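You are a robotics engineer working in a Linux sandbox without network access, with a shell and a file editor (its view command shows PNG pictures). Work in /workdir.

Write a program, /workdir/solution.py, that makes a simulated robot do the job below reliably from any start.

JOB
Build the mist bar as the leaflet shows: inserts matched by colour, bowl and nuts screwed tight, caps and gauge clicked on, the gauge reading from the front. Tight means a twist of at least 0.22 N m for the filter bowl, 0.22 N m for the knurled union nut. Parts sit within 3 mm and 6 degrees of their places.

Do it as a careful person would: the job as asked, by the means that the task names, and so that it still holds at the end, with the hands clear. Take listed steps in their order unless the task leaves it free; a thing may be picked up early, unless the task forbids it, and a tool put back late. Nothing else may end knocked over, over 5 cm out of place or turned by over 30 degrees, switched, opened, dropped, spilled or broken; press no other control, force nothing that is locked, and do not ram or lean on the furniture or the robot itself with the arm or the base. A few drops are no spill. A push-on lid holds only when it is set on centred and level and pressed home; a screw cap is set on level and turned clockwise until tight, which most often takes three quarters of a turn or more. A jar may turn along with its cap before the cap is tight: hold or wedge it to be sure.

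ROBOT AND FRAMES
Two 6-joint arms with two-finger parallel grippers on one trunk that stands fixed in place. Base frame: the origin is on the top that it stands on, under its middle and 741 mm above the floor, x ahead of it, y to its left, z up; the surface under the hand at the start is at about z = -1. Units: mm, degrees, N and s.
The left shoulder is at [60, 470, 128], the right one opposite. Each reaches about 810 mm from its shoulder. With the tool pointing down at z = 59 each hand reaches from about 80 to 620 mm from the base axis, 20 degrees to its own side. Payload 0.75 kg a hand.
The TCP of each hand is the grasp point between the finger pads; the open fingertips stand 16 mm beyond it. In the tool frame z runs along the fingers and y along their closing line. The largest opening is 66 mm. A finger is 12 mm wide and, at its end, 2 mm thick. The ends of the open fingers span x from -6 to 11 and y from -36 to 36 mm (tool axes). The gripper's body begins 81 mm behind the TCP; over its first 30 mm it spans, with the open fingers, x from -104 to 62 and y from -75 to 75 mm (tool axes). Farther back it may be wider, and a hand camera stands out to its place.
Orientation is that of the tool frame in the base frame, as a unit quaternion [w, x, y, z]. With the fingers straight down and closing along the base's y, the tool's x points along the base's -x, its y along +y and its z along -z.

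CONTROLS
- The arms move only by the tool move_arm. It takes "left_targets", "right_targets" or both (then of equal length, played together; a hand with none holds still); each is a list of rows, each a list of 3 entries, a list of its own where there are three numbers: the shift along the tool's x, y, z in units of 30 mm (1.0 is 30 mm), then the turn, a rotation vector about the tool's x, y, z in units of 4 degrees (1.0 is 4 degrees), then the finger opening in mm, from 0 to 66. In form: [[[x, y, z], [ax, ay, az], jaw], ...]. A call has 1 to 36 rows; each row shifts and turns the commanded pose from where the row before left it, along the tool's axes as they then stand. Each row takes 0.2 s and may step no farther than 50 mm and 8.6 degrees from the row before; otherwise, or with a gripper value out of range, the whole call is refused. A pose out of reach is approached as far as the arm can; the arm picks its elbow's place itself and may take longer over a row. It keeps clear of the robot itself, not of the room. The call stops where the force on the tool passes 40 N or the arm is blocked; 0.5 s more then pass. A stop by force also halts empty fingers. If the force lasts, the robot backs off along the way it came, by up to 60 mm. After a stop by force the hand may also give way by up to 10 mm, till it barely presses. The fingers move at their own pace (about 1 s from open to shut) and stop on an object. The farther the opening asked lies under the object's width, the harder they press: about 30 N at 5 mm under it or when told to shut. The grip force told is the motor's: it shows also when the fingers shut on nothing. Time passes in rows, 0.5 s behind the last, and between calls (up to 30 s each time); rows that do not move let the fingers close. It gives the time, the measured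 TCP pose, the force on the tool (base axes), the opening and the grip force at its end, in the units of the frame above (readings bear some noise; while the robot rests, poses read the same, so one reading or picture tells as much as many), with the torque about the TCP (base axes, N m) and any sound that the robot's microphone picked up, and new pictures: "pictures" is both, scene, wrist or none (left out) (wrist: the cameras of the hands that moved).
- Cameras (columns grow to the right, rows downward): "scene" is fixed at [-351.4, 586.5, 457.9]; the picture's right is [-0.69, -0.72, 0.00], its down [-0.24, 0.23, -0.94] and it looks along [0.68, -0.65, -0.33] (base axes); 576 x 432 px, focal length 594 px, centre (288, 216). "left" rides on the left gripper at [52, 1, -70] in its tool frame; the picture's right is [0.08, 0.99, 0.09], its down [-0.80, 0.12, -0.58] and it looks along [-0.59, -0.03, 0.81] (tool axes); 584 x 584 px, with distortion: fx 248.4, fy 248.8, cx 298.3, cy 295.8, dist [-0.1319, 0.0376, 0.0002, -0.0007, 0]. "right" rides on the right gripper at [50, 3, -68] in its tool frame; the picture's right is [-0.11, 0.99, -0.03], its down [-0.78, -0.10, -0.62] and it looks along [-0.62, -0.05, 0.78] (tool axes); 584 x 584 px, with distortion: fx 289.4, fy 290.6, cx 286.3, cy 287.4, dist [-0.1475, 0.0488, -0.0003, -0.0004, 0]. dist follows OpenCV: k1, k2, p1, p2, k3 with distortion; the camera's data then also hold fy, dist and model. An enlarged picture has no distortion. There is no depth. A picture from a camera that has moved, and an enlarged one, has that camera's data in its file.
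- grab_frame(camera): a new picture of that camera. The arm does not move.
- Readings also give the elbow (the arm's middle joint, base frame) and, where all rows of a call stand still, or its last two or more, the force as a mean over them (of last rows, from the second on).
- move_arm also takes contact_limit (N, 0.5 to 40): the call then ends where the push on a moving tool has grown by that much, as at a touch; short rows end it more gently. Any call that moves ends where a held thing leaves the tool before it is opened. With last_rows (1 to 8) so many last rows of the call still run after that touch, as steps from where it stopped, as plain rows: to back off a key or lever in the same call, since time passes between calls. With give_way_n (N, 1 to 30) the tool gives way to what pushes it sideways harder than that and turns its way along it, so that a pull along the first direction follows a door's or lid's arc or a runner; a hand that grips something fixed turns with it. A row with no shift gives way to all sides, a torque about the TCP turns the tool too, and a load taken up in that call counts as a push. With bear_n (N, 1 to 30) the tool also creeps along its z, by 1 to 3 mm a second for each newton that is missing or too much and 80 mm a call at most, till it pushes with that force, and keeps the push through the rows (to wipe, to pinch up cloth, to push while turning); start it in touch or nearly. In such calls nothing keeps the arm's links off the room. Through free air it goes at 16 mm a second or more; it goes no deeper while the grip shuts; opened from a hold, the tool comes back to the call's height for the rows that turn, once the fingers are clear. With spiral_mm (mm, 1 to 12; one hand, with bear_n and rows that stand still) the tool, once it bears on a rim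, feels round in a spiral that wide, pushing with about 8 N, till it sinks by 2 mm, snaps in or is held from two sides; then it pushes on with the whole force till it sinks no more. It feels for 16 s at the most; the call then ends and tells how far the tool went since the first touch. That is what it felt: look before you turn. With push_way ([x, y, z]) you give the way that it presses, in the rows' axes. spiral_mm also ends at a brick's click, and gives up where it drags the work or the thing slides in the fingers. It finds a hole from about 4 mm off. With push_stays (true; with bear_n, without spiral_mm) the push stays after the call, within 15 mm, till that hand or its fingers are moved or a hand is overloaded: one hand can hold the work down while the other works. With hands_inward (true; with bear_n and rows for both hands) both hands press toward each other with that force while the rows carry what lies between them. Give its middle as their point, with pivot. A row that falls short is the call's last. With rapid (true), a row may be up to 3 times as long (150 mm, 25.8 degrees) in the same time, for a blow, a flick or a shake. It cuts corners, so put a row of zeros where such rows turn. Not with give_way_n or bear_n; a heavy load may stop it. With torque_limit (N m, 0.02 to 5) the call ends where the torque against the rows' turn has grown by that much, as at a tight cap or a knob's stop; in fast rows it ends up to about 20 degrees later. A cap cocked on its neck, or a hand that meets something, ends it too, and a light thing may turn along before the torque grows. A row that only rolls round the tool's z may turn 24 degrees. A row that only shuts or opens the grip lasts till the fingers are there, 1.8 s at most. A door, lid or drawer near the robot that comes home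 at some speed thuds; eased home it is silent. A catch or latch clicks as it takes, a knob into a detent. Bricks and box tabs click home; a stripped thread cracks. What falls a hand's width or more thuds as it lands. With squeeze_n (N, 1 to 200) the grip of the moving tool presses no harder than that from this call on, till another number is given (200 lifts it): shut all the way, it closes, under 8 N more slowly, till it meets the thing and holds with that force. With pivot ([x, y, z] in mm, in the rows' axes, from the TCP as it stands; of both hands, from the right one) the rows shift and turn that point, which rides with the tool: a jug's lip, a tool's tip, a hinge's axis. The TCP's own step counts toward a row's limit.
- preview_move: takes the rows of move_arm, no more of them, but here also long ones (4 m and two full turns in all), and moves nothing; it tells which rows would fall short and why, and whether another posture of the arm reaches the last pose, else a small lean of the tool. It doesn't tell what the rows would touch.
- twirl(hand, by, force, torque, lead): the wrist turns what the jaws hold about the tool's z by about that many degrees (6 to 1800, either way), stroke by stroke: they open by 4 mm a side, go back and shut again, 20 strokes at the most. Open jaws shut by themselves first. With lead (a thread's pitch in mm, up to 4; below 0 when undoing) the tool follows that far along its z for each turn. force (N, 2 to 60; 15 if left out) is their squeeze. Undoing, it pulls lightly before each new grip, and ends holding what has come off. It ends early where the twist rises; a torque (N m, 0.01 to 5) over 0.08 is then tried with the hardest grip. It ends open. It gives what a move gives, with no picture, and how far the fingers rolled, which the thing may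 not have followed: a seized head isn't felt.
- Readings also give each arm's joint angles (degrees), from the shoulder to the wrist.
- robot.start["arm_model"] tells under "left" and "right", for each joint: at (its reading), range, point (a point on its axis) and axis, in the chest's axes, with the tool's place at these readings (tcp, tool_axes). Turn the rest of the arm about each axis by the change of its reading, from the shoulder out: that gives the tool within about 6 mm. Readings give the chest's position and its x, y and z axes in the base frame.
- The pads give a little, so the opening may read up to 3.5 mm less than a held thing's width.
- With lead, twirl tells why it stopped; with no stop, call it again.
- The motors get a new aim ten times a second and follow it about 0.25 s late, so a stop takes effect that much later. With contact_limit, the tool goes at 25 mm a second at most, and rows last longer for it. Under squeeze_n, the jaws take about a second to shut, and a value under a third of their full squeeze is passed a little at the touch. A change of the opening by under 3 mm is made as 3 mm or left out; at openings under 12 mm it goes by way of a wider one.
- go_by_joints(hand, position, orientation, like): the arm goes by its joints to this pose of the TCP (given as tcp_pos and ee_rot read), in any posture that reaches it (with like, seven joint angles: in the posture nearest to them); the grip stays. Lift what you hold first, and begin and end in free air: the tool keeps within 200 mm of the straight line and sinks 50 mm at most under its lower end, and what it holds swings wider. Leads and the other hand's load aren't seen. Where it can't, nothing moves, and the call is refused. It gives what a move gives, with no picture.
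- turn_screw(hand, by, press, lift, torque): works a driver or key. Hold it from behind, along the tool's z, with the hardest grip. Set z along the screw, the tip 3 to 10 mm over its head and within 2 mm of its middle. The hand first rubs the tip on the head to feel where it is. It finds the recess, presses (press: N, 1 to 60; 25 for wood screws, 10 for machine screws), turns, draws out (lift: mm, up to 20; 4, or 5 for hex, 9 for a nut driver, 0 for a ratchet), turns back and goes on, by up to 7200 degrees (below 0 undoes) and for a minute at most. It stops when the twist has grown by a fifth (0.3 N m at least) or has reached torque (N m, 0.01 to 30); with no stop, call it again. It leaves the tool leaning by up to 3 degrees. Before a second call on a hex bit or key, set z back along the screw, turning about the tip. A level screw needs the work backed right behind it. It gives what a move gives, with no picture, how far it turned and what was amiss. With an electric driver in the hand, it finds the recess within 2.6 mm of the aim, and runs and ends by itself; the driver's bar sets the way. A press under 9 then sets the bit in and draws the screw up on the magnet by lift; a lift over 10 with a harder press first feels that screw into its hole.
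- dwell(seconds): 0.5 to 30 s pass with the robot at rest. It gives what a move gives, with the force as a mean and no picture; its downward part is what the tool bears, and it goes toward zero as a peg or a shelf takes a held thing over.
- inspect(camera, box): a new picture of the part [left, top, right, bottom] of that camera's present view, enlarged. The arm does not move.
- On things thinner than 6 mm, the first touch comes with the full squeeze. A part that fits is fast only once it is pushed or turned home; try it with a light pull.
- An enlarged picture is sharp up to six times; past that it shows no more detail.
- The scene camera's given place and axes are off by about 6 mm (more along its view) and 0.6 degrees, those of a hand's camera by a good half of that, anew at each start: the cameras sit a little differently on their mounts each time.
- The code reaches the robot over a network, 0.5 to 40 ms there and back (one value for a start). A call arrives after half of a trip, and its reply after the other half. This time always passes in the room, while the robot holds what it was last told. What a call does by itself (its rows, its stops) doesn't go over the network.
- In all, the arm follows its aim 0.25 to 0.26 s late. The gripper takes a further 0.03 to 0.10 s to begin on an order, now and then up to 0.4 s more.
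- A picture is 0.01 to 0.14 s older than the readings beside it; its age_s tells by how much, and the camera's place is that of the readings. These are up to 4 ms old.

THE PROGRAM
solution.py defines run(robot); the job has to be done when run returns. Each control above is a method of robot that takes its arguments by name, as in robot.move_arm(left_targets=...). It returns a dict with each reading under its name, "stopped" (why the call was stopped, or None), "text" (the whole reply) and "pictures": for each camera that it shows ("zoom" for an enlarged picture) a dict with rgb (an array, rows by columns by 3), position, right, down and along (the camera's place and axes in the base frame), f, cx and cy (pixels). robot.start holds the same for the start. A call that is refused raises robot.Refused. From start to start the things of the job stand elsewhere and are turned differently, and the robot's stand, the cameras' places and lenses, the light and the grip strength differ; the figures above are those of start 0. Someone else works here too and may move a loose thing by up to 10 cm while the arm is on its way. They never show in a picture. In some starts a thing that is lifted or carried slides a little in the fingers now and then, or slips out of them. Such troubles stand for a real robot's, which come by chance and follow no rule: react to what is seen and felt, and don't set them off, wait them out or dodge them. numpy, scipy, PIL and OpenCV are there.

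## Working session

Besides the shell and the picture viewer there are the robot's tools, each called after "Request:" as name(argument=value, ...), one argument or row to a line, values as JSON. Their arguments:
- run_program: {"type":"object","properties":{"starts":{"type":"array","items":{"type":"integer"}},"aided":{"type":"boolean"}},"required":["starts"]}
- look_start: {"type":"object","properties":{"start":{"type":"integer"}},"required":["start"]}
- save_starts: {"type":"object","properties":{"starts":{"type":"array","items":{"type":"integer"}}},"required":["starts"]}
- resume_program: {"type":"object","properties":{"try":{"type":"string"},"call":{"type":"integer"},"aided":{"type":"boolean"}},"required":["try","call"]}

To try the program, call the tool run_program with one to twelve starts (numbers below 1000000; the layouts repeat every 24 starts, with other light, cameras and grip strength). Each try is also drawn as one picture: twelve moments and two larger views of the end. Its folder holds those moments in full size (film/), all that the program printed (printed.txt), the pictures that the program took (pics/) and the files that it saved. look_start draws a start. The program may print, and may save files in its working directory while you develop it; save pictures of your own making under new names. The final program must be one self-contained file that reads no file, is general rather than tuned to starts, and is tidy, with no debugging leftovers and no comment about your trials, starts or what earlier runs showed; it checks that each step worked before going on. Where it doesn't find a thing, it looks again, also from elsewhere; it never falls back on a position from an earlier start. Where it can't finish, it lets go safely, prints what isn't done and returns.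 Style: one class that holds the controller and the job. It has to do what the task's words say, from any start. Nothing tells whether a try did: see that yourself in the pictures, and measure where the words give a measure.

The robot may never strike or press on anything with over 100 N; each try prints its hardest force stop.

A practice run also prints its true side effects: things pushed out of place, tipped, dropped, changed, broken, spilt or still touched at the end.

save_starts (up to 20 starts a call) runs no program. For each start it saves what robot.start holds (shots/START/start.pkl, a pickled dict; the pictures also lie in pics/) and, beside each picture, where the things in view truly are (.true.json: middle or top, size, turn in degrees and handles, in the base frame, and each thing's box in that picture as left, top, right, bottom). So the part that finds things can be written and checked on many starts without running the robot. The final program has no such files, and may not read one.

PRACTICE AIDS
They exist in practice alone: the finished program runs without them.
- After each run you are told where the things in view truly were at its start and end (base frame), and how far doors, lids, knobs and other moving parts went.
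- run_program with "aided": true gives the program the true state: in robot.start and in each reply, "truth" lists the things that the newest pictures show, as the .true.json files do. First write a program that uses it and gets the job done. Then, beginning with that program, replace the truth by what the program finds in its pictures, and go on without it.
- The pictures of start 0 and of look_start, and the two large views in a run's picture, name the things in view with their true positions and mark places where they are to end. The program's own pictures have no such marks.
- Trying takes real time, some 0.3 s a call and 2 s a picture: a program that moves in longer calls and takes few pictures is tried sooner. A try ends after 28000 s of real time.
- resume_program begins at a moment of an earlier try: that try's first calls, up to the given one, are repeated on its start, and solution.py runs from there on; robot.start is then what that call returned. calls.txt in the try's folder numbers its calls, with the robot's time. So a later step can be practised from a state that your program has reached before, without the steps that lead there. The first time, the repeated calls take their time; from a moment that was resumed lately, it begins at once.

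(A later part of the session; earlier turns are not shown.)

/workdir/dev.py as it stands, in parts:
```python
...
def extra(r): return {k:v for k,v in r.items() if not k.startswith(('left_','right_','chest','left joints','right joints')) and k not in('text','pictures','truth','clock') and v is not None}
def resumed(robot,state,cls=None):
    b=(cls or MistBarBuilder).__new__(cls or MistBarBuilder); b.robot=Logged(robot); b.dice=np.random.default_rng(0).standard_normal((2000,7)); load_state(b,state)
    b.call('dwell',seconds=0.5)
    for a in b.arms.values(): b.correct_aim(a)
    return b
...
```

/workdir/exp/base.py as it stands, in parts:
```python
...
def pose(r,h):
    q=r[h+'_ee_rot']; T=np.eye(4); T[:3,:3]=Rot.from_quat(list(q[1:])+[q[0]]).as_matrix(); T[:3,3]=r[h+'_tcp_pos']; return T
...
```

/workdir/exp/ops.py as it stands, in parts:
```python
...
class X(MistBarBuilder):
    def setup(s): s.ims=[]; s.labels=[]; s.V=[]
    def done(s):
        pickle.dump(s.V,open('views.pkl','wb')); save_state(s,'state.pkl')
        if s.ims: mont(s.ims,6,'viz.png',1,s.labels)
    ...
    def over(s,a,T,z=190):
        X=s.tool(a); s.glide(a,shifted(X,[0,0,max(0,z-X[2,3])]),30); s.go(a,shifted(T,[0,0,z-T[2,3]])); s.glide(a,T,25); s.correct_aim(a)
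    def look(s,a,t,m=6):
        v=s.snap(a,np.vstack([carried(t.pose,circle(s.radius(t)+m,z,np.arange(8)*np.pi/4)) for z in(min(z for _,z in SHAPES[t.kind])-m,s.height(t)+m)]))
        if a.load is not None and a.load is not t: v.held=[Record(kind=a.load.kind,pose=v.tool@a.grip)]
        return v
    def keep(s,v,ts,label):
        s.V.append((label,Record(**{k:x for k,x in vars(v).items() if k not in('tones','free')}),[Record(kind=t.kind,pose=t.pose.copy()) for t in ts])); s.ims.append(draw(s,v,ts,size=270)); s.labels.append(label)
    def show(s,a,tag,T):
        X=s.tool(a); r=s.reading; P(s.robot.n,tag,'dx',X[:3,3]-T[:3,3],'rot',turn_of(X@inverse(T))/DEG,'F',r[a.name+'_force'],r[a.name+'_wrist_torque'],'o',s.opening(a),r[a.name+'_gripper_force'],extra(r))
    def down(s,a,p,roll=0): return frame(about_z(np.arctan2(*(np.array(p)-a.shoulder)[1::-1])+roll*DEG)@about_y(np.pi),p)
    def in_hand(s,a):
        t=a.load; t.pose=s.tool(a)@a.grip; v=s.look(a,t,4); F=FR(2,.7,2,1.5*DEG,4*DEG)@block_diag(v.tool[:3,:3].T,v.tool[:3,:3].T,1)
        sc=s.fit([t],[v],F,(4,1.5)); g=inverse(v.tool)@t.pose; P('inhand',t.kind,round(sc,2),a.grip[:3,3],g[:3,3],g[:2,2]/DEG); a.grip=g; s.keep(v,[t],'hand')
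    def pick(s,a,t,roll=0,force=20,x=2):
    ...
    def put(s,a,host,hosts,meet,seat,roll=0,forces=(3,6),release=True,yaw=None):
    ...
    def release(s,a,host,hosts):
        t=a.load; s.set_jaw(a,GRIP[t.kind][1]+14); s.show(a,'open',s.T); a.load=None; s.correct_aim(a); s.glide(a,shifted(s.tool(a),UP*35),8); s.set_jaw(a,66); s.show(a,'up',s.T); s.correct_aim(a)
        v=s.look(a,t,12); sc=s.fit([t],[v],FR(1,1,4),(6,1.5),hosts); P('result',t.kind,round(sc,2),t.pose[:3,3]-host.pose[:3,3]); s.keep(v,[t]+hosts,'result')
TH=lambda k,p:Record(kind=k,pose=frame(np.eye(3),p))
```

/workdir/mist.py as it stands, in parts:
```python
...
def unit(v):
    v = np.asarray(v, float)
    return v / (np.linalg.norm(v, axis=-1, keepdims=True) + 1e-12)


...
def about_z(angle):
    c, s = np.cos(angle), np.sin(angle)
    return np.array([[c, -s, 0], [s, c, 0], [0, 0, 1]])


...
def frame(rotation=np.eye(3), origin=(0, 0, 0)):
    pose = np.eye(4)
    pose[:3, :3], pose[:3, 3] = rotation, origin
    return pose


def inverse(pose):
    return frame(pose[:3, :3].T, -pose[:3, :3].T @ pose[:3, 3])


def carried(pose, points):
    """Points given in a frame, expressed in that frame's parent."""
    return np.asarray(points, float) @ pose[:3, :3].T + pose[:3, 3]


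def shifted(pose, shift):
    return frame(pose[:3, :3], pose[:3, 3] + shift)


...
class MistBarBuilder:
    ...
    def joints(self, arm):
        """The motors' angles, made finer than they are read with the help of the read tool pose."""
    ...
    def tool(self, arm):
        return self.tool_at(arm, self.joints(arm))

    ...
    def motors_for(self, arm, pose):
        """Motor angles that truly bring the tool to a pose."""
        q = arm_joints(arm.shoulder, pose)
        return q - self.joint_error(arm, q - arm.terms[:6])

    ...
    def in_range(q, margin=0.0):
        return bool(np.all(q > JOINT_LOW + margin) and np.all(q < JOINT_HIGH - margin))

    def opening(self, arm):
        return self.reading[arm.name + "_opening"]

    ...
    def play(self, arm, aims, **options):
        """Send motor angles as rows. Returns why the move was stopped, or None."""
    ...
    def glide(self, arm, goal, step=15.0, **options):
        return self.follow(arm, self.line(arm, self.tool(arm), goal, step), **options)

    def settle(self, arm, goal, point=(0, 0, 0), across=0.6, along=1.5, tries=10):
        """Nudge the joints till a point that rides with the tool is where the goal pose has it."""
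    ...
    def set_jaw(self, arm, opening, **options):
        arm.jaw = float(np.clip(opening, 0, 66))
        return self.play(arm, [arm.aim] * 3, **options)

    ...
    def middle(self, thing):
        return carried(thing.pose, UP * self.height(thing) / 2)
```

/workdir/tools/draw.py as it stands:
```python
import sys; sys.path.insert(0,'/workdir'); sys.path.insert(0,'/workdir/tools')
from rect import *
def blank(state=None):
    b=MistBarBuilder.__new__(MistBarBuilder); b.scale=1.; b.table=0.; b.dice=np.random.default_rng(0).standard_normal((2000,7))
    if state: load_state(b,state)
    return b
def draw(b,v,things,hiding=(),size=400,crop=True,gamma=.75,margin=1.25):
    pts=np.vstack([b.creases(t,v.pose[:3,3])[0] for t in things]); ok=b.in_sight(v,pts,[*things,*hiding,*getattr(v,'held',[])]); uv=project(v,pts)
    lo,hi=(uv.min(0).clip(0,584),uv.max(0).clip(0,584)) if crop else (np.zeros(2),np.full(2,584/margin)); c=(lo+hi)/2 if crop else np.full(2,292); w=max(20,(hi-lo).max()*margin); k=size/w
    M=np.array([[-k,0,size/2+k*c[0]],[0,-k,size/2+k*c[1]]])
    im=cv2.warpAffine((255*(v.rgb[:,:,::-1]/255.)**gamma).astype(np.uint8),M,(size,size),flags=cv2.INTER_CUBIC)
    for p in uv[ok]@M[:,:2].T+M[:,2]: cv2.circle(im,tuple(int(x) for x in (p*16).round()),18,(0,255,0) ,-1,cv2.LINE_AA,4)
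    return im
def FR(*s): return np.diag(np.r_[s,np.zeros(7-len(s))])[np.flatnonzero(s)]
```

Request:
resume_program(
  try="016_start0",
  call=153,
)

```text
start 0: the program ran to its end; ended at 252 s after 54 calls; force stops 0; side effects: mb nut0 is still touched; picture: runs/019_start0/film.png
truly, at the start (base frame, mm): filter seal middle [212.0, 324.0, 23.0], turned -161.0 degrees; filter screen middle [427.0, 164.0, 29.0], turned 101.0 degrees; flow insert middle [198.0, -338.0, 23.0], turned -68.0 degrees; riser tube middle [351.0, -60.0, 34.0], turned -122.0 degrees; flow insert middle [246.0, -218.0, 23.0], turned -67.0 degrees; riser tube middle [154.0, -38.0, 34.0], turned 45.0 degrees; flow insert middle [211.0, -279.0, 23.0], turned -130.0 degrees; riser tube middle [528.0, -279.0, 34.0], turned -95.0 degrees; filter bowl middle [295.0, 355.0, 33.0], turned -109.0 degrees; pressure gauge middle [319.0, 146.0, 18.0], turned -30.0 degrees; knurled union nut middle [346.0, -241.0, 19.0], turned 122.0 degrees; mist cap middle [282.0, -235.0, 19.0], turned -11.0 degrees; knurled union nut middle [326.0, -311.0, 19.0], turned -35.0 degrees; mist cap middle [274.0, -293.0, 19.0], turned 137.0 degrees; knurled union nut middle [312.0, -372.0, 19.0], turned 91.0 degrees; mist cap middle [241.0, -348.0, 19.0], turned -161.0 degrees
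truly, at the end (base frame, mm): filter seal middle [212.0, 324.0, 23.0], turned -161.0 degrees; filter screen middle [427.0, 164.0, 29.0], turned 101.0 degrees; flow insert middle [198.0, -338.0, 23.0], turned -68.0 degrees; riser tube middle [271.0, -101.0, 99.0], turned -117.0 degrees; riser tube middle [154.0, -38.0, 34.0], turned 45.0 degrees; flow insert middle [211.0, -279.0, 23.0], turned -130.0 degrees; riser tube middle [528.0, -279.0, 34.0], turned -95.0 degrees; filter bowl middle [295.0, 355.0, 33.0], turned -109.0 degrees; pressure gauge middle [319.0, 146.0, 18.0], turned -30.0 degrees; knurled union nut middle [271.0, -101.0, 69.0], turned 134.0 degrees; mist cap middle [282.0, -235.0, 19.0], turned -11.0 degrees; knurled union nut middle [326.0, -311.0, 19.0], turned -35.0 degrees; mist cap middle [274.0, -293.0, 19.0], turned 137.0 degrees; knurled union nut middle [312.0, -372.0, 19.0], turned 91.0 degrees; mist cap middle [241.0, -348.0, 19.0], turned -161.0 degrees; outlet parts board middle [294.0, -296.0, 9.0], turned -102.0 degrees
```

```bash
cd /workdir; d=$(ls -d runs/* | tail -1); echo $d; cat $d/out.txt; cp $d/viz.png viz/a.png
```

```text
runs/019_start0
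nut 0.54 [  0.24   0.66 111.06] [0.17 0.09] [-0.29 -0.4  19.97] [0.3, 1.5, 4.0] 30.8 {}
90 7 [-0.58  0.45 -1.23]
nut 0.37 [-1.31 -0.86 89.51] [4.18 7.38] [ 0.89 -0.43 19.38] [1.8, 2.8, -4.7] 30.5 {}
78 13 [-0.38  0.06 -1.24]
nut 0.54 [-1.35 -1.46 77.42] [4.45 7.38] [ 1.06 -0.4  19.23] [3.4, 6.8, -0.9] 30.5 {}
70 19 [ 0.36 -0.04 -0.08]
nut 0.56 [-0.54 -1.53 70.85] [4.57 7.44] [ 1.12 -0.38 19.16] [-1.9, -2.3, -5.9] 30.5 {}
67 23 [ 0.39 -0.08  0.02]
nut 0.55 [-0.32 -1.4  67.85] [4.35 7.22] [ 1.11 -0.35 19.17] [1.0, 1.8, 3.9] 30.5 {}
65 25 [-0.5   0.04 -0.08]
nut 0.55 [-1.02 -1.32 65.65] [4.48 7.51] [ 1.08 -0.36 19.19] [0.5, 0.2, 3.7] 30.5 {}
64 28 [-0.37  0.36 -0.06]
nut 0.55 [-1.01 -1.16 64.74] [4.51 7.47] [ 1.15 -0.39 19.09] [0.2, 2.5, 0.9] 30.5 {}
63 34 [ 0.24  0.61 -0.48]
nut 0.51 [-0.31 -0.92 63.44] [4.17 7.12] [ 1.07 -0.37 19.18] [5.3, 9.1, -1.8] 30.5 {}
62 39 [-0.07 -0.35  0.5 ]
nut 0.57 [-0.06 -0.64 63.04] [3.21 6.02] [-0.34 -0.26 19.26] [-1.3, -1.8, 0.7] 29.7 {}
61 45 [-0.25 -0.25 -0.98]
nut 0.41 [ 0.1   0.4  60.64] [1.81 1.94] [-1.02 -0.22 19.25] [1.8, 2.3, -2.6] 29.7 {}
60 47 [-0.26 -0.25  0.11]
nut 0.42 [ 0.16  0.5  60.85] [0.95 0.14] [-1.12 -0.18 19.05] [4.1, 6.4, -1.0] 29.7 {}
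59 53 [-0.45 -0.47  0.01]
nut 0.5 [-0.03 -0.03 59.87] [0.27 0.31] [-1.03 -0.23 19.21] [-5.1, -8.1, -0.9] 29.7 {}
```

View /workdir/viz/a.png

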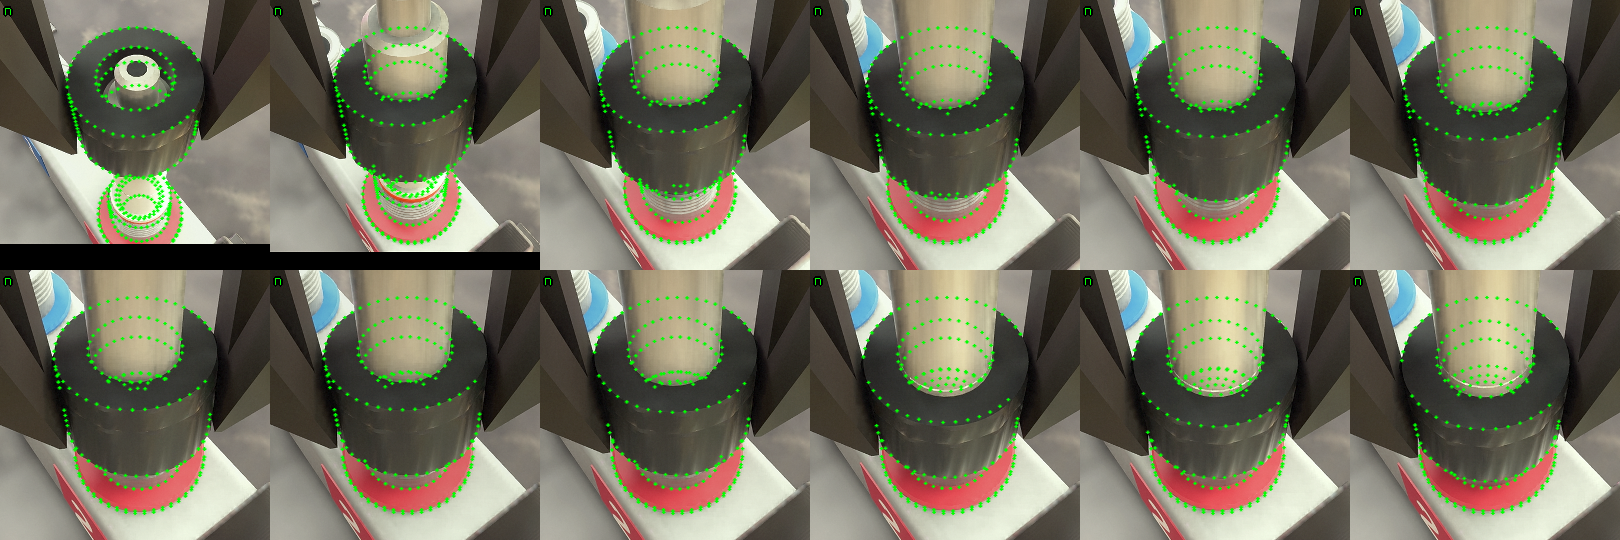

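```bash
cd /workdir && cat > solution.py <<'E'
import sys; sys.path.insert(0,'/workdir/exp')
from ops import *
def run(robot):
    b=resumed(robot,'/workdir/runs/019_start0/state.pkl',X); b.setup(); a=b.arms['right']; port,ins,ris,nut,cap=b.things
    def see(tag):
        v=b.look(a,nut,12); sc=b.fit([nut],[v],FR(1,1,2,.03,.03),(5,2,1),[ris]); a.grip=inverse(v.tool)@nut.pose; P(b.robot.n,tag,round(sc,2),nut.pose[:3,3]-port.pose[:3,3],nut.pose[:2,2]/DEG,a.grip[:3,3],b.reading['right_force'],b.reading['right_wrist_torque'],b.opening(a),b.reading['right_gripper_force'],round(b.joints(a)[5]/DEG),extra(b.reading)); b.keep(v,[nut,port],tag)
    def roll(to,step=20,**o):
        q=a.aim.copy(); q[5]=to*DEG; return b.play(a,list(np.linspace(a.aim,q,int(abs(to-a.aim[5]/DEG)/step)+2)[1:]),**o)
    try:
        b.set_jaw(a,40); see('open'); roll(-160); see('back')
        for k in range(3):
            T=b.down(a,nut.pose[:3,3]+UP*22); T=T@frame(about_z(-160*DEG)); b.settle(a,T,[0,0,14],.5,1); a.jaw=0; b.play(a,[a.aim],squeeze_n=200); see('shut')
            st=None
            for to in(-80,0,80,160):
                st=roll(to,12,torque_limit=.15); see('roll')
                if st: break
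            if st: break
            b.set_jaw(a,40); roll(-160); see('back')
    finally: b.done()
E
```

```text
(no output)
```

Request:
resume_program(
  try="019_start0",
  call=207,
)

```text
start 0: the program ran to its end; ended at 311 s after 58 calls; force stops 0; side effects: the hand isn't clear of mb insert red; picture: runs/020_start0/film.png
truly, at the start (base frame, mm): filter seal middle [212.0, 324.0, 23.0], turned -161.0 degrees; filter screen middle [427.0, 164.0, 29.0], turned 101.0 degrees; flow insert middle [198.0, -338.0, 23.0], turned -68.0 degrees; riser tube middle [351.0, -60.0, 34.0], turned -122.0 degrees; flow insert middle [246.0, -218.0, 23.0], turned -67.0 degrees; riser tube middle [154.0, -38.0, 34.0], turned 45.0 degrees; flow insert middle [211.0, -279.0, 23.0], turned -130.0 degrees; riser tube middle [528.0, -279.0, 34.0], turned -95.0 degrees; filter bowl middle [295.0, 355.0, 33.0], turned -109.0 degrees; pressure gauge middle [319.0, 146.0, 18.0], turned -30.0 degrees; knurled union nut middle [346.0, -241.0, 19.0], turned 122.0 degrees; mist cap middle [282.0, -235.0, 19.0], turned -11.0 degrees; knurled union nut middle [326.0, -311.0, 19.0], turned -35.0 degrees; mist cap middle [274.0, -293.0, 19.0], turned 137.0 degrees; knurled union nut middle [312.0, -372.0, 19.0], turned 91.0 degrees; mist cap middle [241.0, -348.0, 19.0], turned -161.0 degrees
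truly, at the end (base frame, mm): filter seal middle [212.0, 324.0, 23.0], turned -161.0 degrees; filter screen middle [427.0, 164.0, 29.0], turned 101.0 degrees; flow insert middle [198.0, -338.0, 23.0], turned -68.0 degrees; riser tube middle [271.0, -101.0, 99.0], turned -117.0 degrees; riser tube middle [154.0, -38.0, 34.0], turned 45.0 degrees; flow insert middle [211.0, -279.0, 23.0], turned -130.0 degrees; riser tube middle [528.0, -279.0, 34.0], turned -95.0 degrees; filter bowl middle [295.0, 355.0, 33.0], turned -109.0 degrees; pressure gauge middle [319.0, 146.0, 18.0], turned -30.0 degrees; knurled union nut middle [271.0, -101.0, 64.0], turned -92.0 degrees; mist cap middle [282.0, -235.0, 19.0], turned -11.0 degrees; knurled union nut middle [326.0, -311.0, 19.0], turned -35.0 degrees; mist cap middle [274.0, -293.0, 19.0], turned 137.0 degrees; knurled union nut middle [312.0, -372.0, 19.0], turned 91.0 degrees; mist cap middle [241.0, -348.0, 19.0], turned -161.0 degrees; outlet parts board middle [294.0, -296.0, 9.0], turned -102.0 degrees
```

```bash
cd /workdir; d=$(ls -d runs/* | tail -1); echo $d; cat $d/out.txt; cp $d/viz.png viz/a.png
```

```text
runs/020_start0
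3 open 0.45 [-0.82 -1.26 60.94] [0.68 2.06] [ 0.35  0.39 17.9 ] [-4.0, -8.5, 0.1] [0.04, 0.06, 0.01] 39.7 0.0 3 {}
5 back 0.38 [-0.66  0.56 59.6 ] [-0.22 -0.14] [-0.89 -1.57 18.76] [-3.6, -5.8, 0.7] [-0.09, 0.01, -0.03] 39.7 0.0 -159 {}
15 shut 0.41 [-0.5   0.97 59.91] [-0.29 -0.38] [-0.43 -0.5  21.99] [-0.2, 1.5, 0.4] [-0.27, 0.0, 0.01] 30.8 29.9 -157 {}
17 roll 0.44 [ 0.39  0.44 59.57] [-0.36  0.4 ] [-0.43 -0.45 22.05] [-3.0, -5.4, -4.9] [0.17, -0.25, 0.11] 30.8 29.7 -81 {}
19 roll 0.5 [-0.18 -0.15 59.1 ] [0.47 0.64] [-0.23 -0.33 22.05] [-3.2, -6.7, -5.5] [0.08, -0.15, 0.09] 30.8 29.9 -1 {}
21 roll 0.45 [-0.81  0.05 58.68] [ 0.65 -0.1 ] [-0.29 -0.35 22.14] [-3.1, -5.4, -7.3] [-0.17, -0.02, 0.1] 30.8 30.1 79 {}
23 roll 0.37 [-0.79  1.16 57.99] [-0.06 -3.32] [-0.12 -0.44 22.56] [0.6, -0.4, -5.7] [-0.18, 0.01, 0.04] 30.8 30.1 159 {}
26 back 0.38 [-0.36  0.74 58.05] [-0.34 -0.44] [-1.05 -0.26 23.27] [2.1, 3.3, -1.7] [-0.16, 0.13, -0.06] 39.7 0.0 -159 {}
31 shut 0.48 [-0.32  1.1  58.17] [-0.47 -0.31] [-0.51 -0.51 22.31] [-2.0, -3.4, 3.1] [0.16, -0.08, 0.03] 29.7 29.7 -157 {}
33 roll 0.47 [ 0.22  0.45 57.75] [-0.45  0.52] [-0.6  -0.52 22.14] [-2.4, -3.7, 4.5] [0.26, -0.19, 0.11] 29.7 29.5 -81 {}
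35 roll 0.48 [-0.3  -0.11 57.48] [0.28 0.43] [-0.73 -0.49 22.15] [-2.5, -1.0, 7.1] [0.01, 0.09, 0.02] 29.7 30.4 0 {}
37 roll 0.45 [-0.91  0.24 57.03] [ 0.46 -0.1 ] [-0.64 -0.43 22.08] [-2.0, -2.2, -0.2] [-0.01, 0.1, 0.06] 29.7 29.6 80 {}
39 roll 0.36 [-0.87  1.13 56.28] [ 0.39 -3.43] [-0.33 -0.68 22.4 ] [-1.5, -1.8, 0.9] [0.13, 0.0, 0.03] 29.7 30.0 160 {}
42 back 0.37 [-0.61  0.65 56.32] [-0.33 -0.23] [-0.12 -0.87 22.08] [-0.2, -1.3, 1.9] [-0.08, 0.06, -0.01] 39.7 0.2 -159 {}
47 shut 0.46 [-0.47  1.07 56.43] [-0.4 -0.2] [ 0.09 -0.27 21.42] [6.0, 8.0, -0.5] [-0.01, 0.18, 0.07] 30.0 29.8 -157 {}
49 roll 0.48 [ 0.22  0.39 56.32] [-0.5  0.4] [ 0.18 -0.25 21.28] [2.2, 4.8, -3.9] [0.19, -0.28, 0.04] 29.7 30.0 -80 {}
51 roll 0.54 [-0.06 -0.28 55.58] [0.11 0.53] [ 0.18 -0.25 21.31] [3.5, 5.5, -5.3] [-0.24, -0.38, 0.06] 29.7 29.6 0 {}
53 roll 0.49 [-1.04  0.1  55.48] [ 0.4  -0.28] [ 0.27 -0.14 21.23] [5.2, 5.9, -10.1] [-0.47, -0.04, 0.11] 29.7 29.9 79 {}
55 roll 0.38 [-0.78  0.82 54.45] [-0.11 -0.22] [ 0.13 -0.25 21.42] [4.5, 6.4, -9.6] [-0.28, 0.08, 0.08] 29.7 29.6 159 {}
58 back 0.36 [-0.6   0.97 55.24] [3.75 2.9 ] [ 2.02  0.31 20.49] [2.0, 4.0, -2.9] [0.01, -0.03, 0.03] 39.7 0.1 -159 {}
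```

```bash
cd /workdir && cat > solution.py <<'E'
import sys; sys.path.insert(0,'/workdir/exp')
from ops import *
def run(robot):
    b=resumed(robot,'/workdir/runs/020_start0/state.pkl',X); b.setup(); a=b.arms['right']; port,ins,ris,nut,cap=b.things
    def see(tag):
        v=b.look(a,nut,12); sc=b.fit([nut],[v],FR(1,1,2,.03,.03),(5,2,1),[ris]); a.grip=inverse(v.tool)@nut.pose; P(b.robot.n,tag,round(sc,2),nut.pose[:3,3]-port.pose[:3,3],nut.pose[:2,2]/DEG,a.grip[:3,3],b.reading['right_force'],b.reading['right_wrist_torque'],b.opening(a),b.reading['right_gripper_force'],round(b.joints(a)[5]/DEG),extra(b.reading)); b.keep(v,[nut,port],tag)
    def roll(to,step=20,**o):
        q=a.aim.copy(); q[5]=to*DEG; return b.play(a,list(np.linspace(a.aim,q,int(abs(to-a.aim[5]/DEG)/step)+2)[1:]),**o)
    try:
        T=b.down(a,nut.pose[:3,3]+UP*22); T=T@frame(about_z(-160*DEG)); b.settle(a,T,[0,0,14],.5,1); a.jaw=0; b.play(a,[a.aim],squeeze_n=200); see('shut')
        st=roll(160,6,torque_limit=.15); see('roll')
        for k in range(14):
            roll(a.aim[5]/DEG+3); r=b.reading; P(round(a.aim[5]/DEG,1),round((a.aim[5]-b.joints(a)[5])/DEG,2),r['right_wrist_torque'],b.opening(a),extra(r))
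            if r['right_wrist_torque'][2]>.6: break
        see('end'); a.load=nut; b.release(a,port,[port,ins,ris])
        b.pick(a,cap,force=200); b.put(a,port,[port,ins,nut,ris],135,125,forces=(3,6,9,12,15,18,21,24))
    finally: b.done()
E
```

```text
(no output)
```

Request:
resume_program(
  try="020_start0",
  call=265,
)

```text
start 0: the program ran to its end; ended at 381 s after 72 calls; force stops 0; side effects: none; picture: runs/021_start0/film.png
truly, at the start (base frame, mm): filter seal middle [212.0, 324.0, 23.0], turned -161.0 degrees; filter screen middle [427.0, 164.0, 29.0], turned 101.0 degrees; flow insert middle [198.0, -338.0, 23.0], turned -68.0 degrees; riser tube middle [351.0, -60.0, 34.0], turned -122.0 degrees; flow insert middle [246.0, -218.0, 23.0], turned -67.0 degrees; riser tube middle [154.0, -38.0, 34.0], turned 45.0 degrees; flow insert middle [211.0, -279.0, 23.0], turned -130.0 degrees; riser tube middle [528.0, -279.0, 34.0], turned -95.0 degrees; filter bowl middle [295.0, 355.0, 33.0], turned -109.0 degrees; pressure gauge middle [319.0, 146.0, 18.0], turned -30.0 degrees; knurled union nut middle [346.0, -241.0, 19.0], turned 122.0 degrees; mist cap middle [282.0, -235.0, 19.0], turned -11.0 degrees; knurled union nut middle [326.0, -311.0, 19.0], turned -35.0 degrees; mist cap middle [274.0, -293.0, 19.0], turned 137.0 degrees; knurled union nut middle [312.0, -372.0, 19.0], turned 91.0 degrees; mist cap middle [241.0, -348.0, 19.0], turned -161.0 degrees
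truly, at the end (base frame, mm): filter seal middle [212.0, 324.0, 23.0], turned -161.0 degrees; filter screen middle [427.0, 164.0, 29.0], turned 101.0 degrees; flow insert middle [198.0, -338.0, 23.0], turned -68.0 degrees; riser tube middle [271.0, -102.0, 99.0], turned -119.0 degrees; riser tube middle [154.0, -38.0, 34.0], turned 45.0 degrees; flow insert middle [211.0, -279.0, 23.0], turned -130.0 degrees; riser tube middle [528.0, -279.0, 34.0], turned -95.0 degrees; filter bowl middle [295.0, 355.0, 33.0], turned -109.0 degrees; pressure gauge middle [319.0, 146.0, 18.0], turned -30.0 degrees; knurled union nut middle [271.0, -101.0, 63.0], turned 166.0 degrees; mist cap middle [271.0, -102.0, 135.0], turned 1.0 degrees; knurled union nut middle [326.0, -311.0, 19.0], turned -35.0 degrees; mist cap middle [274.0, -293.0, 19.0], turned 137.0 degrees; knurled union nut middle [312.0, -372.0, 19.0], turned 91.0 degrees; mist cap middle [241.0, -348.0, 19.0], turned -161.0 degrees; outlet parts board middle [294.0, -296.0, 9.0], turned -102.0 degrees
```

```bash
cd /workdir; d=$(ls -d runs/* | tail -1); echo $d; cat $d/out.txt; cp $d/viz.png viz/a.png
```

```text
runs/021_start0
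7 shut 0.46 [-0.54  0.66 54.72] [-0.35 -0.1 ] [ 0.03 -0.46 22.44] [-0.4, -2.7, -0.2] [0.15, -0.08, 0.06] 30.8 30.0 -157 {}
9 roll 0.43 [ 0.21  0.21 54.24] [-0.21  0.58] [ 0.15 -0.41 22.28] [-1.5, -3.4, -1.0] [0.06, -0.12, -0.17] 30.8 30.1 -63 {'stopped': 'stopped in row 17 (right hand): the torque grew by the amount asked; the commanded pose is now the measured one', 'stopped in row 17 (right hand)': 'the torque grew by the amount asked; the commanded pose is now the measured one'}
-59.7 2.68 [0.05, 0.06, 0.42] 30.8 {}
-56.7 2.59 [-0.19, 0.14, 0.41] 30.8 {}
-53.7 2.47 [-0.23, 0.17, 0.39] 30.8 {}
-50.7 2.47 [0.12, -0.07, 0.38] 31.1 {}
-47.7 2.47 [0.08, -0.03, 0.3] 31.1 {}
-44.7 2.29 [0.1, -0.09, 0.26] 30.8 {}
-41.7 2.16 [0.1, -0.12, 0.24] 30.8 {}
-38.7 1.81 [0.19, -0.21, 0.1] 30.2 {}
-35.7 1.29 [-0.25, 0.06, 0.05] 30.0 {}
-32.7 1.97 [-0.24, 0.13, 0.24] 29.7 {}
-29.7 2.69 [0.1, -0.01, 0.4] 29.7 {}
-26.7 3.28 [0.17, -0.04, 0.51] 29.7 {}
-23.7 3.35 [-0.08, 0.16, 0.58] 29.7 {}
-20.7 3.09 [-0.04, 0.1, 0.55] 30.0 {}
24 end 0.49 [-0.13 -0.11 54.39] [0.1  0.64] [-0.07 -0.18 22.12] [2.7, 3.0, 5.1] [-0.04, 0.1, 0.55] 30.0 29.8 -24 {}
25 open dx [-0.24  0.37 -5.39] rot [ 0.11 -0.43 25.2 ] F [1.3, 2.7, 0.8] [-0.19, 0.05, 0.02] o 44.0 0.2 {}
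27 up dx [-1.22 -0.98 24.56] rot [-0.39  0.14 24.82] F [1.0, 2.4, -3.6] [-0.14, 0.02, -0.03] o 65.9 0.1 {}
result nut 0.41 [-0.02 -0.27 54.29]
far cap 0.67 [ 285.3  -234.98    7.07]
near 0.6 [ 285.5  -234.83    7.47]
40 at dx [-0.11  0.57  0.19] rot [ 0.27 -0.11 -0.2 ] F [1.8, 1.9, -3.1] [-0.15, 0.17, -0.02] o 32.1 0.2 {}
41 shut dx [-0.1   0.67  0.27] rot [ 0.31 -0.14  0.01] F [1.3, 0.7, -0.2] [-0.09, 0.11, -0.07] o 16.7 30.7 {}
42 lift dx [-0.84 -0.71 49.7 ] rot [0.11 0.03 0.08] F [-0.4, -0.7, -6.1] [0.17, -0.09, 0.0] o 16.7 30.4 {}
inhand cap 0.6 [ 2.52 -0.57 19.25] [ 2.15 -0.51 19.18] [0.13 0.11]
inhand cap 0.61 [ 2.15 -0.51 19.18] [ 2.13 -0.48 19.28] [-0.06  0.04]
host 0.27 [ 274.98 -101.48   -0.99]
56 hoverTrue dx [-0.24 -0.4   0.31] rot [-0.03 -0.04 -0.02] F [-1.6, -0.3, 0.4] [-0.07, 0.05, 0.0] o 16.7 29.8 {}
57 enter dx [ 0.38 -0.21  2.7 ] rot [ 0.04 -0.17 -0.03] F [1.3, 1.4, 3.5] [-0.14, 0.15, -0.01] o 16.7 29.5 {}
58 seat dx [0.06 0.32 0.03] rot [0.1  0.16 0.48] F [0.9, 2.7, 6.1] [-0.23, 0.07, -0.02] o 16.7 30.2 {}
59 press3 dx [ 0.25  0.41 -0.29] rot [0.17 0.11 0.47] F [2.0, 5.7, 12.6] [-0.21, 0.2, -0.05] o 16.7 30.0 {}
60 press6 dx [ 0.26  0.51 -0.28] rot [0.19 0.08 0.48] F [1.6, 3.0, 14.2] [-0.18, 0.1, -0.02] o 16.7 29.6 {}
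61 press9 dx [ 0.43  0.39 -1.  ] rot [0.21 0.06 0.54] F [1.5, 1.7, 15.1] [-0.06, -0.03, 0.01] o 16.7 29.5 {'heard': 'snap'}
62 press12 dx [ 0.43  0.39 -1.01] rot [0.18 0.02 0.56] F [0.1, 0.2, 15.5] [0.18, -0.01, 0.0] o 16.7 30.3 {}
63 press15 dx [ 0.35  0.3  -1.4 ] rot [ 0.2  -0.01  0.33] F [0.5, 1.8, 19.2] [0.16, -0.01, 0.05] o 16.7 30.5 {}
64 press18 dx [ 0.35  0.3  -1.4 ] rot [ 0.2  -0.01  0.33] F [-0.9, -1.0, 17.4] [0.24, -0.09, 0.0] o 16.7 30.0 {}
65 press21 dx [ 0.45  0.1  -2.19] rot [0.18 0.   0.32] F [3.1, 4.9, 23.8] [-0.24, 0.14, -0.02] o 16.7 30.6 {}
66 press24 dx [ 0.26  0.19 -3.68] rot [0.17 0.02 0.43] F [1.7, 4.2, 24.4] [-0.19, 0.13, 0.01] o 16.7 30.1 {}
67 eased dx [ 0.26  0.29 -3.77] rot [0.17 0.02 0.43] F [-1.1, -4.4, 5.0] [0.17, -0.01, 0.04] o 16.7 30.6 {}
inhand cap 0.6 [ 2.13 -0.48 19.28] [ 1.96 -0.44 16.68] [0.2  0.01]
height [  0.51   0.31 123.97]
69 open dx [ 0.45  0.17 -3.79] rot [ 0.11 -0.06  0.47] F [-2.1, -4.6, -0.8] [0.2, -0.06, 0.03] o 31.6 0.1 {}
71 up dx [ 0.16 -1.16 28.42] rot [-0.34  0.14  0.49] F [2.3, 2.5, -2.9] [-0.12, 0.08, 0.03] o 65.6 0.0 {}
result cap 0.69 [  0.43  -0.11 124.16]
```

```bash
cd /workdir
cat > solution.py <<'E'
import sys; sys.path.insert(0,'/workdir/exp')
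from ops import *
def run(robot):
    b=resumed(robot,'/workdir/state/s0.pkl',X); b.setup(); a=b.arms['left']
    try:
        fil=TH('filter',[273.8,88.9,-1]); soc=TH('socket',[274.1,21.2,-1]); seal=TH('seal',[218.2,323.2,18.4]); scr=TH('screen',[432.2,162.2,-1]); g=TH('gauge',[324.3,144.8,-1])
        b.things=[fil,soc,seal,scr,g]
        b.pick(a,seal,force=4,x=3); b.put(a,fil,[fil],69,49,forces=(3,))
        b.pick(a,scr,force=15); b.put(a,fil,[seal,fil],75,53,forces=(3,6,9))
        b.pick(a,g,force=200); b.put(a,soc,[soc],63,52,forces=(3,6,9,12,15,18))
    finally: b.done()
E
```

```text
(no output)
```

Request:
resume_program(
  try="010_start0",
  call=48,
)

```text
start 0: the program ran to its end; ended at 238 s after 120 calls; force stops 23, the hardest at 43 N; side effects: none; picture: runs/022_start0/film.png
truly, at the start (base frame, mm): filter seal middle [212.0, 324.0, 23.0], turned -161.0 degrees; filter screen middle [427.0, 164.0, 29.0], turned 101.0 degrees; flow insert middle [198.0, -338.0, 23.0], turned -68.0 degrees; riser tube middle [351.0, -60.0, 34.0], turned -122.0 degrees; flow insert middle [246.0, -218.0, 23.0], turned -67.0 degrees; riser tube middle [154.0, -38.0, 34.0], turned 45.0 degrees; flow insert middle [211.0, -279.0, 23.0], turned -130.0 degrees; riser tube middle [528.0, -279.0, 34.0], turned -95.0 degrees; filter bowl middle [295.0, 355.0, 33.0], turned -109.0 degrees; pressure gauge middle [319.0, 146.0, 18.0], turned -30.0 degrees; knurled union nut middle [346.0, -241.0, 19.0], turned 122.0 degrees; mist cap middle [282.0, -235.0, 19.0], turned -11.0 degrees; knurled union nut middle [326.0, -311.0, 19.0], turned -35.0 degrees; mist cap middle [274.0, -293.0, 19.0], turned 137.0 degrees; knurled union nut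 middle [312.0, -372.0, 19.0], turned 91.0 degrees; mist cap middle [241.0, -348.0, 19.0], turned -161.0 degrees
truly, at the end (base frame, mm): filter seal middle [211.0, 325.0, 23.0], turned -161.0 degrees; filter screen middle [269.0, 90.0, 79.0], turned 81.0 degrees; flow insert middle [198.0, -338.0, 23.0], turned -68.0 degrees; riser tube middle [351.0, -60.0, 34.0], turned -122.0 degrees; flow insert middle [246.0, -218.0, 23.0], turned -67.0 degrees; riser tube middle [154.0, -38.0, 34.0], turned 45.0 degrees; flow insert middle [211.0, -279.0, 23.0], turned -130.0 degrees; riser tube middle [528.0, -279.0, 34.0], turned -95.0 degrees; filter bowl middle [320.0, 346.0, 33.0], turned -24.0 degrees; pressure gauge middle [270.0, 22.0, 70.0], turned -44.0 degrees; knurled union nut middle [346.0, -241.0, 19.0], turned 122.0 degrees; mist cap middle [282.0, -235.0, 19.0], turned -11.0 degrees; knurled union nut middle [326.0, -311.0, 19.0], turned -35.0 degrees; mist cap middle [274.0, -293.0, 19.0], turned 137.0 degrees; knurled union nut middle [312.0, -372.0, 19.0], turned 91.0 degrees; mist cap middle [241.0, -348.0, 19.0], turned -161.0 degrees
```

```bash
cd /workdir; d=$(ls -d runs/* | tail -1); echo $d; grep -v -E ' (at|lift|up|eased|open) dx' $d/out.txt; cp $d/viz.png viz/a.png
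```

```text
runs/022_start0
far seal 0.71 [218.59 323.13  18.32]
near 0.64 [218.22 323.23  18.41]
13 shut dx [-0.51 -0.1  -0.83] rot [ 0.13 -0.1  -0.19] F [0.4, 0.0, 2.1] [0.16, 0.21, -0.01] o 48.3 4.9 {}
inhand seal 0.08 [ 2.69  0.37 16.67] [ 4.49  0.11 15.62] [8.29 0.06]
inhand seal 0.05 [ 4.49  0.11 15.62] [ 4.07 -1.28 13.68] [9.24 0.01]
host 0.53 [273.63  89.12  -1.46]
42 hoverFalse dx [  5.72 -12.59   0.61] rot [-3.23 -1.63  0.19] F [2.1, -3.9, 6.7] [0.14, 0.13, -0.01] o 0.0 6.9 {'stopped': 'stopped in row 1 (left hand): the force on the tool passed its limit at 40 N (the readings are from after the stop); the commanded pose is now the measured one', 'stops so far': '22, the hardest at 42 N', 'stopped in row 1 (left hand)': 'the force on the tool passed its limit at 40 N (the readings are from after the stop); the commanded pose is now the measured one'}
43 enter dx [  5.92 -12.48   6.71] rot [-3.24 -1.63  0.15] F [14.0, -29.0, 7.9] [-0.13, -0.15, 0.08] o 0.0 7.9 {'stops so far': '22, the hardest at 42 N'}
44 seat dx [  5.71 -12.6   23.62] rot [-3.29 -1.56  0.09] F [2.6, -5.1, 7.0] [0.08, 0.07, 0.01] o 0.0 7.3 {'stopped': 'stopped in row 3 (left hand): the force on the tool passed its limit at 43 N (the readings are from after the stop); the commanded pose is now the measured one', 'stops so far': '23, the hardest at 43 N', 'stopped in row 3 (left hand)': 'the force on the tool passed its limit at 43 N (the readings are from after the stop); the commanded pose is now the measured one'}
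45 press3 dx [  5.72 -12.7   23.62] rot [-3.26 -1.66  0.05] F [1.6, -3.1, 4.9] [-0.08, 0.05, 0.02] o 0.0 7.1 {'stops so far': '23, the hardest at 43 N'}
inhand seal 0.05 [ 4.07 -1.28 13.68] [ 3.03 -1.44 15.45] [10.32 -1.17]
height [  6.19 -14.02  70.37]
result seal 0.05 [  6.03 -14.02  72.66]
far screen 0.45 [432.13 162.45  -1.32]
near 0.44 [431.87 162.56  -1.35]
60 shut dx [-0.66  0.14 -1.77] rot [ 0.15  0.12 -0.1 ] F [-3.5, 2.9, 1.1] [-0.1, -0.11, -0.04] o 23.5 12.3 {'stops so far': '23, the hardest at 43 N'}
inhand screen 0.44 [ 1.23  0.28 52.24] [ 0.86  0.18 52.8 ] [0.45 0.06]
inhand screen 0.43 [ 0.86  0.18 52.8 ] [ 0.94  0.08 52.81] [0.33 0.17]
host 0.29 [273.66  88.83  -1.36]
70 hoverTrue dx [0.14 0.04 0.14] rot [-0.22 -0.16 -0.2 ] F [1.4, -1.7, 3.3] [0.2, 0.2, -0.04] o 23.5 12.7 {'stops so far': '23, the hardest at 43 N'}
71 enter dx [ 0.42 -0.04 -1.26] rot [-0.11 -0.13  0.3 ] F [-2.0, 4.6, 0.2] [-0.3, -0.15, -0.01] o 23.2 14.7 {'stops so far': '23, the hardest at 43 N'}
72 seat dx [ 0.12 -0.06  1.83] rot [-0.09 -0.1   0.28] F [0.8, -0.2, 6.4] [0.26, 0.2, -0.01] o 23.2 15.0 {'stops so far': '23, the hardest at 43 N'}
73 press3 dx [ 0.22  0.02 -0.88] rot [-0.09 -0.1   0.28] F [1.9, -1.6, 6.5] [0.26, 0.15, -0.01] o 23.2 15.0 {'stops so far': '23, the hardest at 43 N'}
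74 press6 dx [ 0.01  0.14 -3.62] rot [ 0.24  0.07 -0.14] F [1.4, -2.8, 7.5] [0.15, 0.04, 0.01] o 23.2 14.4 {'stops so far': '23, the hardest at 43 N'}
75 press9 dx [ 0.01  0.14 -3.72] rot [ 0.25  0.07 -0.14] F [3.3, -3.7, 13.3] [0.05, -0.04, 0.0] o 23.2 14.6 {'stops so far': '23, the hardest at 43 N'}
inhand screen 0.34 [ 0.94  0.08 52.81] [ 2.16  0.12 52.28] [-0.66  0.21]
height [-0.5  1.5 50. ]
result screen 0.47 [-0.81  1.45 50.07]
far gauge 0.57 [324.43 144.72  -1.53]
near 0.52 [324.46 144.64  -1.64]
90 shut dx [ 0.2   0.03 -0.24] rot [-0.24 -0.15 -0.18] F [2.3, -1.8, 4.3] [0.19, 0.19, 0.01] o 38.3 29.6 {'stops so far': '23, the hardest at 43 N'}
inhand gauge 0.55 [ 2.28 -0.16 36.75] [ 2.61  0.17 36.72] [-0.26  0.18]
inhand gauge 0.59 [ 2.61  0.17 36.72] [ 2.47  0.08 36.77] [-0.14  0.33]
host 0.5 [274.01  21.33  -1.91]
106 hoverTrue dx [-0.18  0.2   1.22] rot [0.   0.1  0.23] F [-4.7, 10.1, -3.2] [-0.23, -0.17, 0.01] o 38.3 30.2 {'stops so far': '23, the hardest at 43 N'}
107 enter dx [ 0.   -0.37  2.47] rot [-0.29 -0.04 -0.24] F [0.7, 0.7, 2.6] [0.31, 0.07, 0.01] o 38.3 30.4 {'stops so far': '23, the hardest at 43 N'}
108 seat dx [ 0.6  -0.2   0.76] rot [-0.11 -0.07  0.11] F [1.2, -2.1, 3.6] [0.25, 0.15, -0.04] o 38.3 30.0 {'stops so far': '23, the hardest at 43 N'}
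109 press3 dx [ 0.59 -0.19  0.36] rot [-0.13 -0.08  0.11] F [-0.6, 0.8, 6.3] [0.0, 0.04, 0.01] o 38.3 29.5 {'stops so far': '23, the hardest at 43 N'}
110 press6 dx [ 0.31 -0.61  0.38] rot [-0.24 -0.08  0.05] F [0.9, -1.2, 12.5] [0.01, -0.07, 0.05] o 38.3 30.0 {'stops so far': '23, the hardest at 43 N'}
111 press9 dx [ 0.31 -0.61  0.38] rot [-0.24 -0.08  0.05] F [-1.8, 3.7, 12.0] [-0.32, -0.07, -0.05] o 38.3 30.4 {'stops so far': '23, the hardest at 43 N'}
112 press12 dx [ 0.31 -0.61  0.38] rot [-0.24 -0.08  0.05] F [-1.3, 0.7, 14.0] [-0.18, -0.13, 0.02] o 38.3 29.5 {'stops so far': '23, the hardest at 43 N'}
113 press15 dx [ 0.1  -0.17 -0.54] rot [-0.19 -0.08  0.04] F [2.4, -6.5, 22.1] [0.33, 0.1, -0.01] o 38.3 30.1 {'heard': 'snap', 'stops so far': '23, the hardest at 43 N'}
114 press18 dx [ 0.1  -0.17 -0.54] rot [-0.19 -0.08  0.04] F [-1.7, 3.1, 18.3] [-0.24, -0.02, 0.02] o 38.3 30.8 {'stops so far': '23, the hardest at 43 N'}
inhand gauge 0.59 [ 2.47  0.08 36.77] [ 2.64  0.09 36.64] [-0.33  0.31]
height [ 0.08 -0.26 51.62]
result gauge 0.59 [-0.06 -0.39 51.57]
```

View /workdir/viz/a.png

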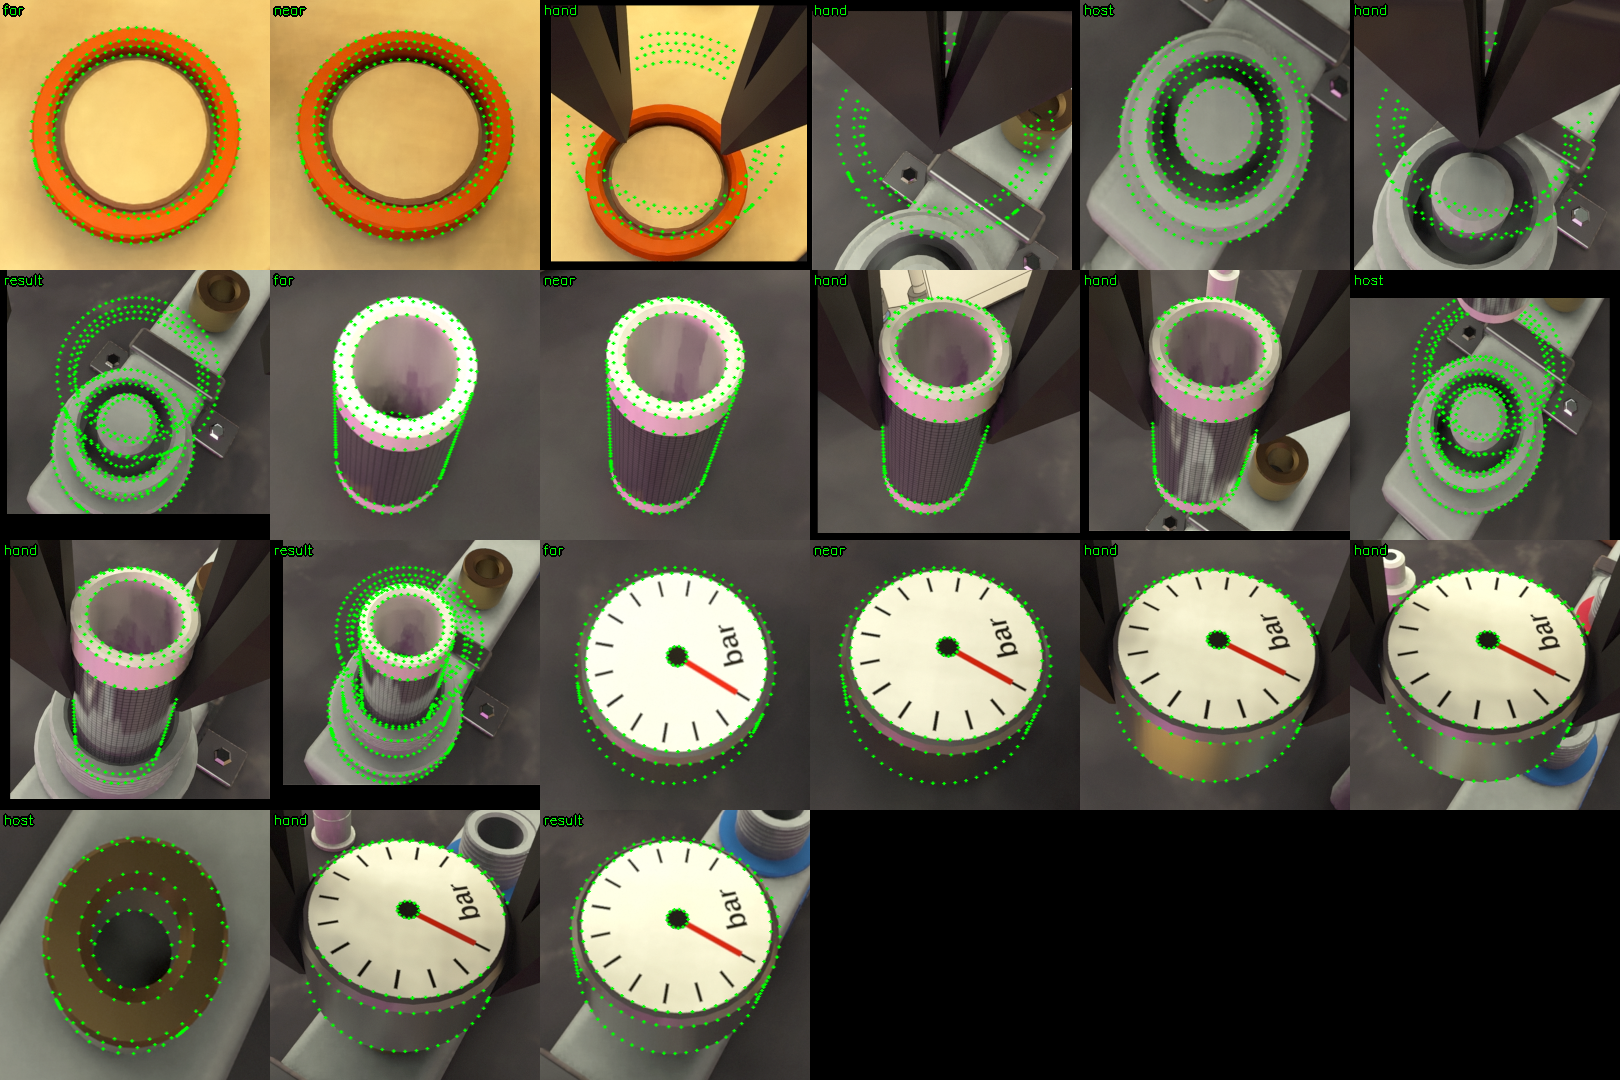

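```bash
cd /workdir
cat > solution.py <<'E'
import sys; sys.path.insert(0,'/workdir/exp')
from ops import *
def run(robot):
    b=resumed(robot,'/workdir/state/s0.pkl',X); b.setup(); a=b.arms['left']
    try:
        fil=TH('filter',[273.8,88.9,-1]); seal=TH('seal',[218.2,323.2,18.4]); scr=TH('screen',[432.2,162.2,-1])
        ax=unit([-.33,-.94,-.06]); y=unit(np.cross(UP,ax)); bowl=Record(kind='bowl',pose=frame(np.c_[np.cross(y,ax),y,ax],np.array([302.2,354.2,32.4])-30*ax)); b.things=[fil,seal,scr,bowl]
        b.pick(a,seal,roll=63,force=12,x=3); assert b.opening(a)>30; b.put(a,fil,[fil],69,49,forces=(3,))
        b.pick(a,scr,force=15); b.put(a,fil,[seal,fil],75,50,forces=(3,))
        z=-unit(ax+np.cross(ax,y)); opts=[]
        for s in(1,-1):
            R=np.c_[np.cross(s*y,z),s*y,z]; G=frame(R,carried(bowl.pose,[0,0,38])-R@[3,0,8]); grip=inverse(G)@bowl.pose
            if not b.in_range(b.motors_for(a,G)): P('no',s,b.motors_for(a,G)/DEG); continue
            for yaw in range(0,360,15):
                T=frame(about_z(yaw*DEG),[400,300,-1])@inverse(grip); q=b.motors_for(a,T)
                if b.in_range(q,.1): opts.append((np.abs(q-b.motors_for(a,G)).sum(),s,yaw,G,T))
        _,s,yaw,G,T=min(opts); P(s,yaw,b.motors_for(a,G)/DEG,b.motors_for(a,T)/DEG)
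        a.jaw=66; b.over(a,shifted(G,-60*G[:3,2])); v=b.look(a,bowl); P(b.fit([bowl],[v],FR(2,2,1,.02,.02,.05)),b.middle(bowl)); b.keep(v,[bowl],'b')
        b.glide(a,G,8); b.settle(a,G); a.jaw=0; b.play(a,[a.aim],squeeze_n=200); b.show(a,'shut',G); a.load=bowl; a.grip=inverse(b.tool(a))@bowl.pose
        b.glide(a,shifted(G,UP*60),10); b.in_hand(a); b.over(a,shifted(T,UP*30),150); b.in_hand(a); P(bowl.pose[:3,2])
        T=frame(about_z(yaw*DEG),[400,300,-1])@inverse(a.grip); b.glide(a,shifted(T,UP*3),5); b.settle(a,shifted(T,UP*3)); b.glide(a,shifted(T,UP*-1),2); b.show(a,'down',T); b.set_jaw(a,66); a.load=None
        b.glide(a,shifted(T,-70*T[:3,2]),10); bowl.pose=frame(np.eye(3),[400,300,-1])
        b.pick(a,bowl,force=200,x=0); b.put(a,fil,[fil,seal,scr],69,64,forces=(2,4))
    finally: b.done()
E
```

```text
(no output)
```

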